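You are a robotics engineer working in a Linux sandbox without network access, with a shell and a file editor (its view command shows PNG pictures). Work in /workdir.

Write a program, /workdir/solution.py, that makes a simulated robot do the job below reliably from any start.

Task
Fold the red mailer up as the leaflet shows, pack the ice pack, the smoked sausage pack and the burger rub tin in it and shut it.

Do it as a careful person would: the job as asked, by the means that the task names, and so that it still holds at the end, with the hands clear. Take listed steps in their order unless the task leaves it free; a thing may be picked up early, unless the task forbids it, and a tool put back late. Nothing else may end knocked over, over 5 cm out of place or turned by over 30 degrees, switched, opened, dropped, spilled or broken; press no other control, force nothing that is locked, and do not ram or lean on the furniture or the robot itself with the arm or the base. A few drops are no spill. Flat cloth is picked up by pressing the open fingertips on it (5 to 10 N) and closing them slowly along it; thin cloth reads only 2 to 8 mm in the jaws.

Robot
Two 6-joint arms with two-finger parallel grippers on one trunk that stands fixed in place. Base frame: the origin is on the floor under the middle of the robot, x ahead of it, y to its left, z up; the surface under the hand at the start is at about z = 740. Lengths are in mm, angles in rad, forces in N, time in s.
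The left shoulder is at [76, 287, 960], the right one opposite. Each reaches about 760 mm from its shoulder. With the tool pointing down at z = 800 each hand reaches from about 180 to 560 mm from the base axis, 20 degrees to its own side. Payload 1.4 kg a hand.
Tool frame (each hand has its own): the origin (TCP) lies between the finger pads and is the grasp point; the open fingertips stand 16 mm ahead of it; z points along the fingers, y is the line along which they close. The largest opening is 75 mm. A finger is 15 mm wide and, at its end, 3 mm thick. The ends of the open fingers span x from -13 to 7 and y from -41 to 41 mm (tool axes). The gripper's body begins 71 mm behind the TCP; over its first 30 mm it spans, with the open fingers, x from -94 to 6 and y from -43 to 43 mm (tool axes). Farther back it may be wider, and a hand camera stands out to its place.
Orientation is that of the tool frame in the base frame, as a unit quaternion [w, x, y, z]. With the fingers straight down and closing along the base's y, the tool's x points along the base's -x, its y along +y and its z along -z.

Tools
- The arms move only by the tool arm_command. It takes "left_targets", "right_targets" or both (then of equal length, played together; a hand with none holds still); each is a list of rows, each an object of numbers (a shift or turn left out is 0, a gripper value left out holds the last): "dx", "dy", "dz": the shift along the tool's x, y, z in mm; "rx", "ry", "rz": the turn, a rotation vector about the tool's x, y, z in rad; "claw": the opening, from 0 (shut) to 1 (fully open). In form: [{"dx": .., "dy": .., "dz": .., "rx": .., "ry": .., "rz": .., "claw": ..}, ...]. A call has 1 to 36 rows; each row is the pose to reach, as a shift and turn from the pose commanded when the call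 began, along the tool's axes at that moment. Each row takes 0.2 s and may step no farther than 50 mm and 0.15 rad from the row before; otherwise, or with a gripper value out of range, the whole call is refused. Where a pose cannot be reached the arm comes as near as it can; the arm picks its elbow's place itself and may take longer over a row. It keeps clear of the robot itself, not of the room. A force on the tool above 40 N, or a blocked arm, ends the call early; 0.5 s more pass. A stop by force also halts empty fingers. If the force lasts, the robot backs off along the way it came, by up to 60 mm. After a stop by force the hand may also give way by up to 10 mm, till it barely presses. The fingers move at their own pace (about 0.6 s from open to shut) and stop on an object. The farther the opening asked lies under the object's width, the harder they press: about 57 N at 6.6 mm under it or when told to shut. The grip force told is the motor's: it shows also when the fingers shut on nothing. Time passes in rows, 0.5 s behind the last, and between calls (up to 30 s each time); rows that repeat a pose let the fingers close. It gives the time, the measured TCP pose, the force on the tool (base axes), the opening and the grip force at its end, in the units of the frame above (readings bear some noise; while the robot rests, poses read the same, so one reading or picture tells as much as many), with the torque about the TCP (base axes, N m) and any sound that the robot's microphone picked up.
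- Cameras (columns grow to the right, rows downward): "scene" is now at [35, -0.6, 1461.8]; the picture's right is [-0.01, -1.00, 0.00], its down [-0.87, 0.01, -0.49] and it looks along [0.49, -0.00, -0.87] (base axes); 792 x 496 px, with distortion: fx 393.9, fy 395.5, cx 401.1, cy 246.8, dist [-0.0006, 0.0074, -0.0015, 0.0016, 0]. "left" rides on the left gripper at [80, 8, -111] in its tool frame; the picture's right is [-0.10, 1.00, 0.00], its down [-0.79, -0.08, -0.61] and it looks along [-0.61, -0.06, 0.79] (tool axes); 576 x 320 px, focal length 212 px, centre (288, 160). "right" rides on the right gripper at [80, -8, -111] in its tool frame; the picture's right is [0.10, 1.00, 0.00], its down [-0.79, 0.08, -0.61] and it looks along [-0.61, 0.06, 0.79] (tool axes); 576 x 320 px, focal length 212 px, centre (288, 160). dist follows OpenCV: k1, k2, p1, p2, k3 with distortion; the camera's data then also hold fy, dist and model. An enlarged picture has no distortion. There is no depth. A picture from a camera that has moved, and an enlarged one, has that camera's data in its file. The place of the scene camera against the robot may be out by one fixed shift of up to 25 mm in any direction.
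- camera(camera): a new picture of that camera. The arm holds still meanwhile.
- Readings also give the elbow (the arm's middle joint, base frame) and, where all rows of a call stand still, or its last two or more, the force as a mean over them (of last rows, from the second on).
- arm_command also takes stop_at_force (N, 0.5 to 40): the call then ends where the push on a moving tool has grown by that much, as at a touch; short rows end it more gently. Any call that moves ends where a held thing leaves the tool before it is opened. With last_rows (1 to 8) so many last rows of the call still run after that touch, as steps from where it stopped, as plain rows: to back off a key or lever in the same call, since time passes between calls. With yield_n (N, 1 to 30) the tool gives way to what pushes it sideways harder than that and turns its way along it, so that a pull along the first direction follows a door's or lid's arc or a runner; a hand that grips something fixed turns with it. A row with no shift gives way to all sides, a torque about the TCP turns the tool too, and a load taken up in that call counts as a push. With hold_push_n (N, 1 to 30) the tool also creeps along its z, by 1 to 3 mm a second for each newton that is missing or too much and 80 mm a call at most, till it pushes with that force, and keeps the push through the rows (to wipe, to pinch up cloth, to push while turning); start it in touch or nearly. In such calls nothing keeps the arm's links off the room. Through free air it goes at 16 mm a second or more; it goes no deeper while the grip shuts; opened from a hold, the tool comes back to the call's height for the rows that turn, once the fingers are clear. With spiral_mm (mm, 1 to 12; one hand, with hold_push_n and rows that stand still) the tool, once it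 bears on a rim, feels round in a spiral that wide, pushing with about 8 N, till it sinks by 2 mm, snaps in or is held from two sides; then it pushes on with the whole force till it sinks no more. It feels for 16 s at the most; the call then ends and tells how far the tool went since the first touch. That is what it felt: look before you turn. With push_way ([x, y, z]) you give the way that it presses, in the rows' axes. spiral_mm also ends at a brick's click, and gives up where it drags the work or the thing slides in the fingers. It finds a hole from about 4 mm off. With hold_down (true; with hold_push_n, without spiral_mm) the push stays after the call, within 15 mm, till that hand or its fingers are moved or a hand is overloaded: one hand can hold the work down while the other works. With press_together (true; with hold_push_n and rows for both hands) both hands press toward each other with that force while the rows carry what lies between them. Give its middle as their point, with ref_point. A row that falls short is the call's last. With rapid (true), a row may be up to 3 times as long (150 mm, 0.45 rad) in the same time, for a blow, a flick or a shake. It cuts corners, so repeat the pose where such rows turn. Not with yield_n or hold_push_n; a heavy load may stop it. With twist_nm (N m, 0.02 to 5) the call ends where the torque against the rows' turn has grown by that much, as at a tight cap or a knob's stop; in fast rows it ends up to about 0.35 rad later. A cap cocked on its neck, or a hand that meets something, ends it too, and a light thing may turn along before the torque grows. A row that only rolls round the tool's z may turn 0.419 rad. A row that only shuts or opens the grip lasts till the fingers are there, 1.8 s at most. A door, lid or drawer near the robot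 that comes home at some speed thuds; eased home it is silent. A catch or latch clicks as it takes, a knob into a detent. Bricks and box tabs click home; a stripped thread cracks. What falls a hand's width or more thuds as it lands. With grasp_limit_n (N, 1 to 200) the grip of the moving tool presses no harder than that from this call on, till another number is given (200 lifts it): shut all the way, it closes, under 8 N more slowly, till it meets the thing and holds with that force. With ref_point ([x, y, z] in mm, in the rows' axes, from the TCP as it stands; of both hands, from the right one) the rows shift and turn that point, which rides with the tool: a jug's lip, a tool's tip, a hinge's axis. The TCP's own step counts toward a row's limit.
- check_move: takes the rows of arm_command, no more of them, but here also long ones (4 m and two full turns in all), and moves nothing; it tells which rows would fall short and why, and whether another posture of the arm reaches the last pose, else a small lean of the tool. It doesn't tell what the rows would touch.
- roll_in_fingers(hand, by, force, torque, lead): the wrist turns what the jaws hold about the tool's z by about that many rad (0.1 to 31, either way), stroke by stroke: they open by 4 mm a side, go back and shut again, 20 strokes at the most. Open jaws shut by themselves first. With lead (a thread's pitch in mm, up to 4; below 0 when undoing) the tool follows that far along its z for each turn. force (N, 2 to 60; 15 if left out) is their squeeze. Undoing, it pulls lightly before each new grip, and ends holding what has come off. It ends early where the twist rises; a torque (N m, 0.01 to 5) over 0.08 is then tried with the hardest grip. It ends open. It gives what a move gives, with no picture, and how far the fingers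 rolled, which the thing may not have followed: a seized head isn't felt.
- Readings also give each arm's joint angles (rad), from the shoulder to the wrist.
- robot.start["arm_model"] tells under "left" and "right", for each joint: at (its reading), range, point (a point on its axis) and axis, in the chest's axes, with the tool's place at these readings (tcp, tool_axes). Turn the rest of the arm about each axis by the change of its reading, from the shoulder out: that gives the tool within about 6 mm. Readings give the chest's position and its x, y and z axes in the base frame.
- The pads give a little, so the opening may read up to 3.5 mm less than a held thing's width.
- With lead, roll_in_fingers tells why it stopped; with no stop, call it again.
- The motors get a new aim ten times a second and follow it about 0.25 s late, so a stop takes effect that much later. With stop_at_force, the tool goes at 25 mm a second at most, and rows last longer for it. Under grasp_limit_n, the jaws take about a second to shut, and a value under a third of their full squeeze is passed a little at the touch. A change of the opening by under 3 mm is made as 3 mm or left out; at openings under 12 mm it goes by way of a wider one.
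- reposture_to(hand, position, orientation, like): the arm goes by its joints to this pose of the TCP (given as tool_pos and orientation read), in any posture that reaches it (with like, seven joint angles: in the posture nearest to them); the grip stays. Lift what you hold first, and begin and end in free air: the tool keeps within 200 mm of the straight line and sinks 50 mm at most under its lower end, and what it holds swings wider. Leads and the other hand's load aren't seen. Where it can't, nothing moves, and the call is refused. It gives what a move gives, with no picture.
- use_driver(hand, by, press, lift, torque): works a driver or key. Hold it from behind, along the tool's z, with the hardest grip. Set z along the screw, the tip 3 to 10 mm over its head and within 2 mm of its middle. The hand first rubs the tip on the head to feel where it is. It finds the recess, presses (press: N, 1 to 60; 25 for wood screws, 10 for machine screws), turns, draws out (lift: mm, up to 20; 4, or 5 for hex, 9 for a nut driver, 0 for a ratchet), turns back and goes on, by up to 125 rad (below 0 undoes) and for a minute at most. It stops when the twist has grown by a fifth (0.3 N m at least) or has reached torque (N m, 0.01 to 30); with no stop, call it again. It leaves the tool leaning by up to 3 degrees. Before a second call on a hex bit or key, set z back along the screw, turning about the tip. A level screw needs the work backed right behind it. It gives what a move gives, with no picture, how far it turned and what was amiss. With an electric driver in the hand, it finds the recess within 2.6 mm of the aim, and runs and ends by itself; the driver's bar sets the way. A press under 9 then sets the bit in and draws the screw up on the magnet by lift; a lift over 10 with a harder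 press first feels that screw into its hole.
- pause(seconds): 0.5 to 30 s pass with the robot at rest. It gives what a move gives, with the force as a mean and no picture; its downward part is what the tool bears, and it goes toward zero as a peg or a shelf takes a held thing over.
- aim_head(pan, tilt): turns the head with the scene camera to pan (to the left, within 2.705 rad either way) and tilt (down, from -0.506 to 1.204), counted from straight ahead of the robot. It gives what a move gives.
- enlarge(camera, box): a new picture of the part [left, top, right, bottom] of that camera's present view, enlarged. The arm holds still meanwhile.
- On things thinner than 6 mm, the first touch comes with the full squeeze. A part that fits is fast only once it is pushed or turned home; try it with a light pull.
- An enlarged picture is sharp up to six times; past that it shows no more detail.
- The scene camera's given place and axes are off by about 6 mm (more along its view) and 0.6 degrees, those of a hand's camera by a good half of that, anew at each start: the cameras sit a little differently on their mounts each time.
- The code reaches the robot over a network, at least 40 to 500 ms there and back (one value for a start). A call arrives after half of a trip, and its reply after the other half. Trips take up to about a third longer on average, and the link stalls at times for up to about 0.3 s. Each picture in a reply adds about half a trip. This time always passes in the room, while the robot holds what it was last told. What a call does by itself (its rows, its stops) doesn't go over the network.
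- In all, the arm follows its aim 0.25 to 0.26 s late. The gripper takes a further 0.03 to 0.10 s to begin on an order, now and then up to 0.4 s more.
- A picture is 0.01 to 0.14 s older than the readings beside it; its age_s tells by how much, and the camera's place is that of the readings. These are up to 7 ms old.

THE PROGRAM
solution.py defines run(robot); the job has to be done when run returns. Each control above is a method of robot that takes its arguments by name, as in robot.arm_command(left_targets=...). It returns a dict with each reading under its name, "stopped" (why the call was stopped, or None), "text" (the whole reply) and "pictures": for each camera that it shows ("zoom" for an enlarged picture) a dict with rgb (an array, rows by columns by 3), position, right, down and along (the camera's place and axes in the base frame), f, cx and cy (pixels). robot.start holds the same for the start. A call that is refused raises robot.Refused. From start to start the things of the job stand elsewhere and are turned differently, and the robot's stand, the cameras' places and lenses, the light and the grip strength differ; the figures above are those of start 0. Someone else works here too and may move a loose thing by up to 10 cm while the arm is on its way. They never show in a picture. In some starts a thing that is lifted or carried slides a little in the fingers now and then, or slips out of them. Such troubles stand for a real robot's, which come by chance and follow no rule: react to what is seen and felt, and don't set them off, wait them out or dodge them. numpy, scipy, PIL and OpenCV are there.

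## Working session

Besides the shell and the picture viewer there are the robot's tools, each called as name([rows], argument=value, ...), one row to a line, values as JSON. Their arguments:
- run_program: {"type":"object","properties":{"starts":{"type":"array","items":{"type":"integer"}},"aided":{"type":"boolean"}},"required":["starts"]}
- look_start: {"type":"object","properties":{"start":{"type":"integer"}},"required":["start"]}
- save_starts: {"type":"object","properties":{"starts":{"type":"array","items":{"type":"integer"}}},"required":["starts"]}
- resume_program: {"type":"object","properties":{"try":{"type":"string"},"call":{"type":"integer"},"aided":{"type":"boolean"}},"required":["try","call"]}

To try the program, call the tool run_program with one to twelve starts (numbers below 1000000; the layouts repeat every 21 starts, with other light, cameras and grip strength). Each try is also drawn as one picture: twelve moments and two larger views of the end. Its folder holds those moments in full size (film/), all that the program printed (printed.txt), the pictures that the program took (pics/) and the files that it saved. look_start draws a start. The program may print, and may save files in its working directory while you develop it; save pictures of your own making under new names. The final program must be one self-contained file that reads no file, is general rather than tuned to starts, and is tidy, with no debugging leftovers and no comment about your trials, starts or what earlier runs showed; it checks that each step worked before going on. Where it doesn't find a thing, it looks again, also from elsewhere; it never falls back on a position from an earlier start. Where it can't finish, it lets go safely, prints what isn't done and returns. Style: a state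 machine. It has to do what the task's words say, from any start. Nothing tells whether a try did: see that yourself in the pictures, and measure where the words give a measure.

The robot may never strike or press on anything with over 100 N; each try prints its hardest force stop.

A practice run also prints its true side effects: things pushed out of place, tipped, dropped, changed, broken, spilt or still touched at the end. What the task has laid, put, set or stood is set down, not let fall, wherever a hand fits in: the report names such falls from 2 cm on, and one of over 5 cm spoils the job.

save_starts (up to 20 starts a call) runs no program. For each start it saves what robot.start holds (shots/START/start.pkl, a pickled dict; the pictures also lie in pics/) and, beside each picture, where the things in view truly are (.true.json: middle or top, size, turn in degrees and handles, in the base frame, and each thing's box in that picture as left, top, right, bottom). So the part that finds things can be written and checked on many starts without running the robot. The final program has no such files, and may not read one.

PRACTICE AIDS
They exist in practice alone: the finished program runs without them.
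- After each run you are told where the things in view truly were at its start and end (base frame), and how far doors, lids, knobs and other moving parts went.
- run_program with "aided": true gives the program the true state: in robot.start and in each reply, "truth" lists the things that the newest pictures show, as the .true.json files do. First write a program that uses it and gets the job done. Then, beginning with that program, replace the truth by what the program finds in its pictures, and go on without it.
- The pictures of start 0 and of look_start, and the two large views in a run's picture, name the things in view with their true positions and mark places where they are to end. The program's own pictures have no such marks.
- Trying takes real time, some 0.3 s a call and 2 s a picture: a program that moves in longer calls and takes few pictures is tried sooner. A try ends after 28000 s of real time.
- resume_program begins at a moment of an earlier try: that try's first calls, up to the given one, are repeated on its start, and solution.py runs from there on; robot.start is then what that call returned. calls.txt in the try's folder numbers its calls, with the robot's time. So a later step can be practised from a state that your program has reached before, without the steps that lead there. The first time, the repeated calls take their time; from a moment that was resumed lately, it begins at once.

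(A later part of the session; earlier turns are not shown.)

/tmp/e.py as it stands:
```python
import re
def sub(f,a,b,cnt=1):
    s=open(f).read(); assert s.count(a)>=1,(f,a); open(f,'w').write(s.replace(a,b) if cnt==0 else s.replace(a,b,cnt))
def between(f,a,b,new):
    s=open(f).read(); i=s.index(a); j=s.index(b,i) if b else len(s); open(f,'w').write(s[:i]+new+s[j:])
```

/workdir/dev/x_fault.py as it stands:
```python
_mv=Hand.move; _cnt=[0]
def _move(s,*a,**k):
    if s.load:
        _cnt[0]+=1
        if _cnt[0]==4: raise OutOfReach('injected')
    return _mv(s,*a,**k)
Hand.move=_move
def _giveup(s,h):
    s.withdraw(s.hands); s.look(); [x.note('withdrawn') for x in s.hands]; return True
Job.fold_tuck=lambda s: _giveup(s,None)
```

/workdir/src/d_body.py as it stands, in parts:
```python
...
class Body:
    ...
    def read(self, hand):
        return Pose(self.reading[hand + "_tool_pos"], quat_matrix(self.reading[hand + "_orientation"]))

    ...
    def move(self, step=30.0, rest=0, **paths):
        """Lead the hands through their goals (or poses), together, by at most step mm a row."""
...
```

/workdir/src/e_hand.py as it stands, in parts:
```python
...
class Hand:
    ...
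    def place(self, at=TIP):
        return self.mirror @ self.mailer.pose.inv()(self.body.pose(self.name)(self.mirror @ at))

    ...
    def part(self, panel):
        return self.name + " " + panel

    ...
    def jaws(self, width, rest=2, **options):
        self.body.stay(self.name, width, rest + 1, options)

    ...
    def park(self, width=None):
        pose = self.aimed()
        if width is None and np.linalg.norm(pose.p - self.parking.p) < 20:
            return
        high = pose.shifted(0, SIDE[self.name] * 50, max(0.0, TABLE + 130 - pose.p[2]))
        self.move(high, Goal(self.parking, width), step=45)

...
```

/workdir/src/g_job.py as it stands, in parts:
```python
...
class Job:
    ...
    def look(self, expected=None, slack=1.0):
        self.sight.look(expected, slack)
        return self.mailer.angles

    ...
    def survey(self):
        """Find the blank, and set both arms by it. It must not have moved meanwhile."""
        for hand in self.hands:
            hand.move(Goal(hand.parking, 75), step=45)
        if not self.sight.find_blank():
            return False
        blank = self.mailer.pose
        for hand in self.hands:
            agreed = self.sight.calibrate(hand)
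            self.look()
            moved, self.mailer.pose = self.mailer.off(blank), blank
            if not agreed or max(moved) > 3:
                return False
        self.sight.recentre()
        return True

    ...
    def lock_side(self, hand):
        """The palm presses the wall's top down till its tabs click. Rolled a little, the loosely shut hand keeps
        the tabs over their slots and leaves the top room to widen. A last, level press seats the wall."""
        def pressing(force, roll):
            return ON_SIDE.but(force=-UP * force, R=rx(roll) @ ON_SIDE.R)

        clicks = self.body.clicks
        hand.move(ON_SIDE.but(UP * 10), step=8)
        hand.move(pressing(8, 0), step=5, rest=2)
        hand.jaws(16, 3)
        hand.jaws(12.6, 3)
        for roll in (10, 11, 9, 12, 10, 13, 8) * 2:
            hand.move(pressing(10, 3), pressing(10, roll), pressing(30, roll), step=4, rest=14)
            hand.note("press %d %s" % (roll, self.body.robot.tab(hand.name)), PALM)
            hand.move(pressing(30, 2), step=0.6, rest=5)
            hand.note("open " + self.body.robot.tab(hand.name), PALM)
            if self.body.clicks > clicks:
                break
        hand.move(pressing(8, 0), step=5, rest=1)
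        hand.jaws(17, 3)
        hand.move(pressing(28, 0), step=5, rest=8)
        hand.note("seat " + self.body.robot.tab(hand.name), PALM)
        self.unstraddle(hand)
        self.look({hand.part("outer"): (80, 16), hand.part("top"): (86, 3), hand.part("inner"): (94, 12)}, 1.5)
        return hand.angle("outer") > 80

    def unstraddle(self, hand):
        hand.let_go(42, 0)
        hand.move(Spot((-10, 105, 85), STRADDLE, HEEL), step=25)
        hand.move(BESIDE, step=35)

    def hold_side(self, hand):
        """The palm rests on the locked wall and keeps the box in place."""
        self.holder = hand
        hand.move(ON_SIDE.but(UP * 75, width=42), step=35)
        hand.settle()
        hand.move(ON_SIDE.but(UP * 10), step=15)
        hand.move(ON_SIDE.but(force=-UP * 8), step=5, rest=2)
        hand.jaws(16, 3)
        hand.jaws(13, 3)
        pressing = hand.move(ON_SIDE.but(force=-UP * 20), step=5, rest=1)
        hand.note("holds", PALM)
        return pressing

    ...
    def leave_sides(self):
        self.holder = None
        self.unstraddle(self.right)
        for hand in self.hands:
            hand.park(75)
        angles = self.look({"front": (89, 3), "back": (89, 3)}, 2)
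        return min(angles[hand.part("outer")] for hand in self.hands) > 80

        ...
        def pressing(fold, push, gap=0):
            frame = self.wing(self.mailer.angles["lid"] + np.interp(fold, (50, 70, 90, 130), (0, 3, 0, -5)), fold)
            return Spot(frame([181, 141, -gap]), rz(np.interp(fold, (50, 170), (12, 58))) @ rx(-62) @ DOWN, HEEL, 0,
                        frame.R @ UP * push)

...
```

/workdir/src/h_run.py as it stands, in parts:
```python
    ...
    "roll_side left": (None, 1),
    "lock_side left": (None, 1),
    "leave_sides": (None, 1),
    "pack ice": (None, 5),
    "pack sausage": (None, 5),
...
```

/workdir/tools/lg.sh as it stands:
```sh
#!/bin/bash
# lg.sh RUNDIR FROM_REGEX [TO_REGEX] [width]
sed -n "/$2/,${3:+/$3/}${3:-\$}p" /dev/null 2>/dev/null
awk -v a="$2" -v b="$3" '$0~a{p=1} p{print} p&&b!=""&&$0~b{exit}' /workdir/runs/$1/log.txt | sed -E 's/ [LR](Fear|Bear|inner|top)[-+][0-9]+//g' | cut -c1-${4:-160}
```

```bash
cd /workdir; grep -vE " roll | squeeze |sweep|search" runs/074_start49/log.txt | grep -v "STOP.*LEFT" | cut -c1-150 | tail -62
```

```text
452 r press 10 o90.2 t67.1 i112.9 tab 101.8,2.7 at -39,103,68 err -7,-2,-4 F -2,1,26 w14/10 | Rtop=67 Rinner=113 @383,-4,1,2 t0
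  TEXT 460 heard: click, click
460 r open o89.6 t83.9 i95.4 tab 100.5,0.8 at -33,101,70 err -1,-3,-2 F 1,-6,23 w11/0 | Rtop=84 Rinner=95 @386,-2,1,3 t0
465 r seat o89.6 t85.0 i95.4 tab 101.8,0.6 at -33,102,70 err -1,-3,-2 F 2,-4,21 w16/0 | 
474 look d1.1,-0.2,-0.2 LFear+9 LBear+4 Ltop+4 RFear+8 RBear-6 Rinner+5 ag1.00 | front=90
== lock_side right ok call 474 t652 cpu1
486 r holds at -37,106,72 err -5,1,-0 F -2,3,22 w14/4 | Rtop=90 Rinner=91
== hold_side right ok call 486 t667 cpu0
496 look d1.2,-0.3,-0.2 LBear+8 Ltop+4 Linner-4 RFear+8 RBear-7 Rinner+9 ag1.00 | LFear=85
== unclamp left ok call 496 t678 cpu0
508 l jam at -7,225,13 err 0,0,0 F -2,1,5 w25/1 | Linner=22
510 l grab at -8,201,42 err -1,-2,-2 F 2,-0,-1 w2/30 | Louter=5 Ltop=11 Linner=46
512 l bent at -8,176,50 err -1,3,-2 F -0,1,0 w2/30 | Louter=8 Linner=80
519 l swung at -6,89,115 err 1,0,-3 F 0,5,-2 w2/30 | 
528 look d1.5,-0.4,-0.0 Linner-4 RFear+8 RBear-7 Rtop-4 Rinner+11 ag1.00 | Louter=49 Linner=43 @386,-1,1,3 t0
== raise_side left ok call 528 t717 cpu1
== roll_side left ok call 555 t748 cpu0
569 l press 10 o90.4 t73.4 i106.7 tab 101.7,1.9 at -39,103,68 err -7,-2,-4 F -3,-1,27 w14/9 | Ltop=73 Linner=107 @391,-2,1,3 t0
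  TEXT 571 heard: click, click
577 l open o89.6 t86.2 i94.2 tab 101.8,0.5 at -37,102,68 err -5,-2,-4 F -2,-5,26 w12/0 | Ltop=86 Linner=94 @393,-3,1,3 t0
582 l seat o89.6 t87.4 i93.0 tab 101.8,0.4 at -36,102,70 err -4,-3,-2 F -1,-4,24 w17/0 | 
591 look d1.0,0.2,-0.4 LBear-5 Linner+7 RFear+8 RBear-6 Rinner+11 ag1.00 | Linner=92
== lock_side left ok call 591 t804 cpu1
604 look d0.8,-0.0,-0.2 LBear-6 Linner+7 RFear+8 RBear-8 Rinner+11 ag1.00 | 
== leave_sides ok call 604 t820 cpu0
605 look d0.8,0.1,-0.2 LFear-4 LBear-6 Linner+7 RFear+8 RBear-8 Rinner+11 ag1.00 | 
612 r over 0 [ 0. -1.] at -18,386,65 err 1,1,2 F -1,0,0 w75/0 | 
617 r picked at 7,395,7 err 1,-0,0 F 1,0,1 w55/17 | 
PRINT pack ice: injected
637 r placed at 4,394,7 err -3,-1,-0 F -1,-1,2 w55/17 | ice@415,-395,9,164 t0
== pack ice FAILED call 645 t872 cpu1
646 look d0.8,0.0,-0.2 LFear-6 LBear-7 Linner+7 RFear+8 RBear-8 Rinner+10 ag1.00 | 
653 r over 0 [ 1. -1.] at -21,383,65 err 1,1,2 F 1,-0,1 w75/0 | 
662 r picked at 7,394,7 err 1,0,1 F 1,0,0 w55/17 | 
674 r placed at -1,1,15 err -3,1,1 F -2,1,3 w55/16 | ice@393,-10,17,-86 t10
681 look d1.5,-0.3,0.5 LFear-6 LBear-7 Linner+7 RFear+8 RBear-8 Rinner+10 ag1.00 | @391,-3,1,2 t0 ice@393,-10,12,-86 t0
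682 r inbox ice 1.13 [ 1. -4.  3.] at -147,497,245 err 1,-1,0 F -1,-2,-2 w75/0 | 
== pack ice ok call 682 t918 cpu1
683 look d1.4,-0.4,0.5 LFear-7 LBear-7 Linner+7 RFear+8 RBear-8 Rinner+10 ag1.00 | 
690 l over 0 [-2.  4.] at -53,505,64 err 1,2,2 F 0,0,0 w75/0 | 
697 l picked at -35,487,7 err -0,1,0 F 0,-0,0 w42/11 | 
711 l placed at -4,-2,32 err -3,2,1 F 0,-0,3 w42/10 | smo@387,-8,33,92 t8
718 look d1.5,-0.3,0.5 LFear-7 LBear-7 Linner+7 RFear+8 RBear-8 Rinner+10 ag1.00 | smo@386,-8,30,92 t0
719 r inbox smo 1.25 [-9. -4. 21.] at -147,497,245 err 1,-1,1 F -0,-0,0 w75/0 | 
== pack sausage ok call 719 t964 cpu1
720 look d1.5,-0.4,0.5 LFear-7 LBear-7 Linner+7 RFear+8 RBear-8 Rinner+11 ag1.00 | 
727 r over 0 [ 7. -1.] at -132,342,64 err 2,0,1 F -0,0,1 w75/0 | 
734 r picked at -116,372,7 err 0,-0,1 F 1,1,-1 w54/16 | 
746 r placed at -14,6,48 err -4,2,-2 F -1,1,2 w54/16 | bur@378,-16,50,-86 t10
753 look d1.5,-0.3,0.5 LFear-7 LBear-7 Linner+7 RFear+8 RBear-8 Rinner+11 ag0.99 | bur@379,-16,48,-87 t0
754 r inbox bur 0.69 [-12. -12.  39.] at -147,496,244 err 1,-2,-1 F -1,-1,-3 w75/0 | 
== pack tin ok call 754 t1011 cpu1
755 look d1.5,-0.3,0.5 LFear-7 LBear-7 Linner+7 RFear+8 RBear-8 Rinner+11 ag0.99 | 
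761 look d0.8,-0.4,0.4 LFear-7 LBear-7 Linner+7 RFear+8 RBear-8 Rinner+11 ag0.98 | 
763 l holds at -69,47,49 err -3,2,-4 F -1,-1,14 w2/58 | 
== hold_front left ok call 763 t1025 cpu1
777 look d0.7,-0.4,0.4 LFear-7 LBear-7 Linner+7 RFear+8 RBear-8 Rinner+10 ag0.99 | 
777 l withdrawn at -103,515,243 err 1,-2,-1 F -1,0,-0 w28/0 | 
777 r withdrawn at -146,498,244 err 0,0,-1 F 2,2,3 w75/0 | 
== fold_tuck ok call 777 t1042 cpu0
```

```bash
cd /workdir; cat > /tmp/ed.py <<'E'
exec(open('/tmp/e.py').read())
g='src/g_job.py'
between(g,'        hand.move(pressing(8, 0), step=5, rest=1)\n        hand.jaws(17, 3)','        self.unstraddle(hand)\n        self.look({hand.part("outer"): (80','')
sub(g,' A last, level press seats the wall."""','"""')
sub(g,'"""The palm rests on the locked wall and keeps the box in place."""','"""The level palm seats the locked wall, and keeps the box in place by it."""')
sub(g,'''        self.unstraddle(self.right)
        for hand in self.hands:
            hand.park(75)
''','''        for hand in self.hands:
            self.unstraddle(hand)
        for hand in self.hands:
            hand.park(75)
''')
sub('src/h_run.py','    "lock_side left": (None, 1),\n','    "lock_side left": (None, 1),\n    "hold_side left": (None, 3),\n')
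E
python3 /tmp/ed.py; sed -n '/def lock_side/,/# ---- packing/p' src/g_job.py; python3 dev/dry3.py "368 0 2" lift_front "pack ice" 2>&1 | tail -8; tools/mk3.sh "pack ice" -r "073_start49:438"
```

```text
    def lock_side(self, hand):
        """The palm presses the wall's top down till its tabs click. Rolled a little, the loosely shut hand keeps
        the tabs over their slots and leaves the top room to widen."""
        def pressing(force, roll):
            return ON_SIDE.but(force=-UP * force, R=rx(roll) @ ON_SIDE.R)

        clicks = self.body.clicks
        hand.move(ON_SIDE.but(UP * 10), step=8)
        hand.move(pressing(8, 0), step=5, rest=2)
        hand.jaws(16, 3)
        hand.jaws(12.6, 3)
        for roll in (10, 11, 9, 12, 10, 13, 8) * 2:
            hand.move(pressing(10, 3), pressing(10, roll), pressing(30, roll), step=4, rest=14)
            hand.note("press %d %s" % (roll, self.body.robot.tab(hand.name)), PALM)
            hand.move(pressing(30, 2), step=0.6, rest=5)
            hand.note("open " + self.body.robot.tab(hand.name), PALM)
            if self.body.clicks > clicks:
                break
        self.unstraddle(hand)
        self.look({hand.part("outer"): (80, 16), hand.part("top"): (86, 3), hand.part("inner"): (94, 12)}, 1.5)
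        return hand.angle("outer") > 80

    def unstraddle(self, hand):
        hand.let_go(42, 0)
        hand.move(Spot((-10, 105, 85), STRADDLE, HEEL), step=25)
        hand.move(BESIDE, step=35)

    def hold_side(self, hand):
        """The level palm seats the locked wall, and keeps the box in place by it."""
        self.holder = hand
        hand.move(ON_SIDE.but(UP * 75, width=42), step=35)
        hand.settle()
        hand.move(ON_SIDE.but(UP * 10), step=15)
        hand.move(ON_SIDE.but(force=-UP * 8), step=5, rest=2)
        hand.jaws(16, 3)
        hand.jaws(13, 3)
        pressing = hand.move(ON_SIDE.but(force=-UP * 20), step=5, rest=1)
        hand.note("holds", PALM)
        return pressing

    def unclamp(self, hand):
        self.unstraddle(hand)
        self.look_at_side(hand, (1, 2), (hand.angle("inner"), 6))
        return hand.is_at(hand.goal(BESIDE).pose)

    def leave_sides(self):
        self.holder = None
        for hand in self.hands:
            self.unstraddle(hand)
        for hand in self.hands:
            hand.park(75)
        angles = self.look({"front": (89, 3), "back": (89, 3)}, 2)
        return min(angles[hand.part("outer")] for hand in self.hands) > 80

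    # ---- packing
   lift_side right : look table=5(rknuckle)!!
   lift_side left : look table=5(lknuckle)!!
   clamp : r behind joint=4(r4)
   clamp : look joint=2(r4)
  FALSE lock_side right
  FALSE lock_side left
  FALSE leave_sides
  rows 1405 calls 208
```

resume_program(try="runs/073_start49", call=438, aided=true)

```text
start 49: the program ran to its end; ended at 829 s after 176 calls; force stops 0; side effects: none; picture: runs/075_start49/film.png
truly, at the start (base frame, mm): red mailer middle [395.0, 51.0, 741.0], turned -86.0 degrees; ice pack middle [435.0, -265.0, 749.0], turned 174.0 degrees; red mailer inside top [399.0, 51.0, 743.0], turned -86.0 degrees; smoked sausage pack middle [345.0, 481.0, 749.0], turned 136.0 degrees; burger rub tin middle [295.0, -374.0, 749.0], turned 124.0 degrees; red mailer left outer wall middle [385.0, 193.0, 741.0], turned to 0.0 degrees (shut 90.0, open 0.0); red mailer left wall top middle [382.0, 231.0, 741.0], turned to 0.0 degrees (shut 90.0, open 0.0); red mailer left front ear middle [286.0, 179.0, 741.0], turned to -0.0 degrees (shut 90.0, open 0.0); red mailer left inner wall middle [379.0, 267.0, 741.0], turned to 0.0 degrees (shut 90.0, open 0.0); red mailer left back ear middle [484.0, 193.0, 741.0], turned to 0.0 degrees (shut 90.0, open 0.0); red mailer front wall middle [295.0, 44.0, 741.0], turned to 0.0 degrees (shut 90.0, open 0.0); red mailer right front ear middle [305.0, -90.0, 741.0], turned to -0.0 degrees (shut 90.0, open 0.0); red mailer back wall middle [495.0, 58.0, 741.0], turned to -0.0 degrees (shut 90.0, open 0.0); red mailer right inner wall middle [410.0, -165.0, 741.0], turned to 0.0 degrees (shut 90.0, open 0.0); red mailer right wall top middle [407.0, -128.0, 741.0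], turned to 0.0 degrees (shut 90.0, open 0.0); red mailer right outer wall middle [405.0, -91.0, 741.0], turned to 0.0 degrees (shut 90.0, open 0.0)
truly, at the end (base frame, mm): red mailer middle [401.0, -14.0, 741.0], turned -87.0 degrees; ice pack middle [424.0, -399.0, 749.0], turned 164.0 degrees; red mailer inside top [405.0, -14.0, 743.0], turned -87.0 degrees; smoked sausage pack middle [345.0, 481.0, 749.0], turned 136.0 degrees; burger rub tin middle [295.0, -374.0, 749.0], turned 124.0 degrees; leaflet middle [620.0, 483.0, 873.0], turned -107.0 degrees; red mailer right lid wing middle [477.0, -133.0, 876.0], turned to -2.1 degrees (shut 90.0, open 0.0)
truly, parts that move: red mailer left outer wall turns from 90 (shut) to 0 (open) degrees: 0 at the start, 0 to 90.4 on the way, 89.6 at the end; red mailer left wall top turns from 90 (shut) to 0 (open) degrees: 0 at the start, -0.5 to 90.6 on the way, 89.4 at the end; red mailer left front ear turns from 90 (shut) to 0 (open) degrees: -0 at the start, -0 to 92.4 on the way, 89.6 at the end; red mailer left inner wall turns from 90 (shut) to 0 (open) degrees: 0 at the start, 0 to 138.9 on the way, 90 at the end; red mailer left back ear turns from 90 (shut) to 0 (open) degrees: 0 at the start, 0 to 90.1 on the way, 89.6 at the end; red mailer front wall turns from 90 (shut) to 0 (open) degrees: 0 at the start, 0 to 90.5 on the way, 89.5 at the end; red mailer right front ear turns from 90 (shut) to 0 (open) degrees: -0 at the start, -0 to 90.1 on the way, 89.6 at the end; red mailer back wall turns from 90 (shut) to 0 (open) degrees: -0 at the start, -0 to 90.4 on the way, 89.4 at the end
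```

```bash
cd /workdir; tools/lg.sh 075_start49 "== roll_side left" "== leave_sides" 170; python3 tools/final.py; cp solution.py dev/final_v2.py
```

```text
== roll_side left ok call 546 t737 cpu0
  STOP 551  3 (left hand): LEFT
  STOP 560  1 (left hand): LEFT
  TEXT 566 heard: click, click
566 l press 10 o90.4 t80.3 i100.0 tab 101.8,1.1 at -38,103,68 err -6,-2,-4 F -4,1,28 w14/8 | Ltop=80 Linner=100 @394,-1,1,4 t0
  STOP 568  13 (left hand): LEFT
574 l open o89.6 t84.5 i95.0 tab 100.7,0.7 at -37,103,68 err -5,-2,-4 F -2,-6,25 w12/0 | Ltop=84 Linner=95 @394,-2,1,2 t0
583 look d0.7,-0.3,0.3 ag1.00 | 
== lock_side left ok call 583 t790 cpu1
593 l holds at -36,107,73 err -4,2,1 F -1,1,22 w14/3 | Ltop=91 Linner=90
== hold_side left ok call 593 t804 cpu0
614 look d1.4,-0.3,-0.1 ag1.00 | Ltop=89 @394,-13,1,3 t0
== leave_sides ok call 614 t829 cpu0
unused local coloured table_colour
2037 lines; long: []
```

```bash
cd /workdir && cmp solution.py dev/final_v2.py && echo same && wc -l solution.py && python3 -c "import ast;ast.parse(open('solution.py').read())" && ls
```

```text
same
2037 solution.py
__pycache__
dev
pics
runs
shots
solution.py
src
start0
tools
```

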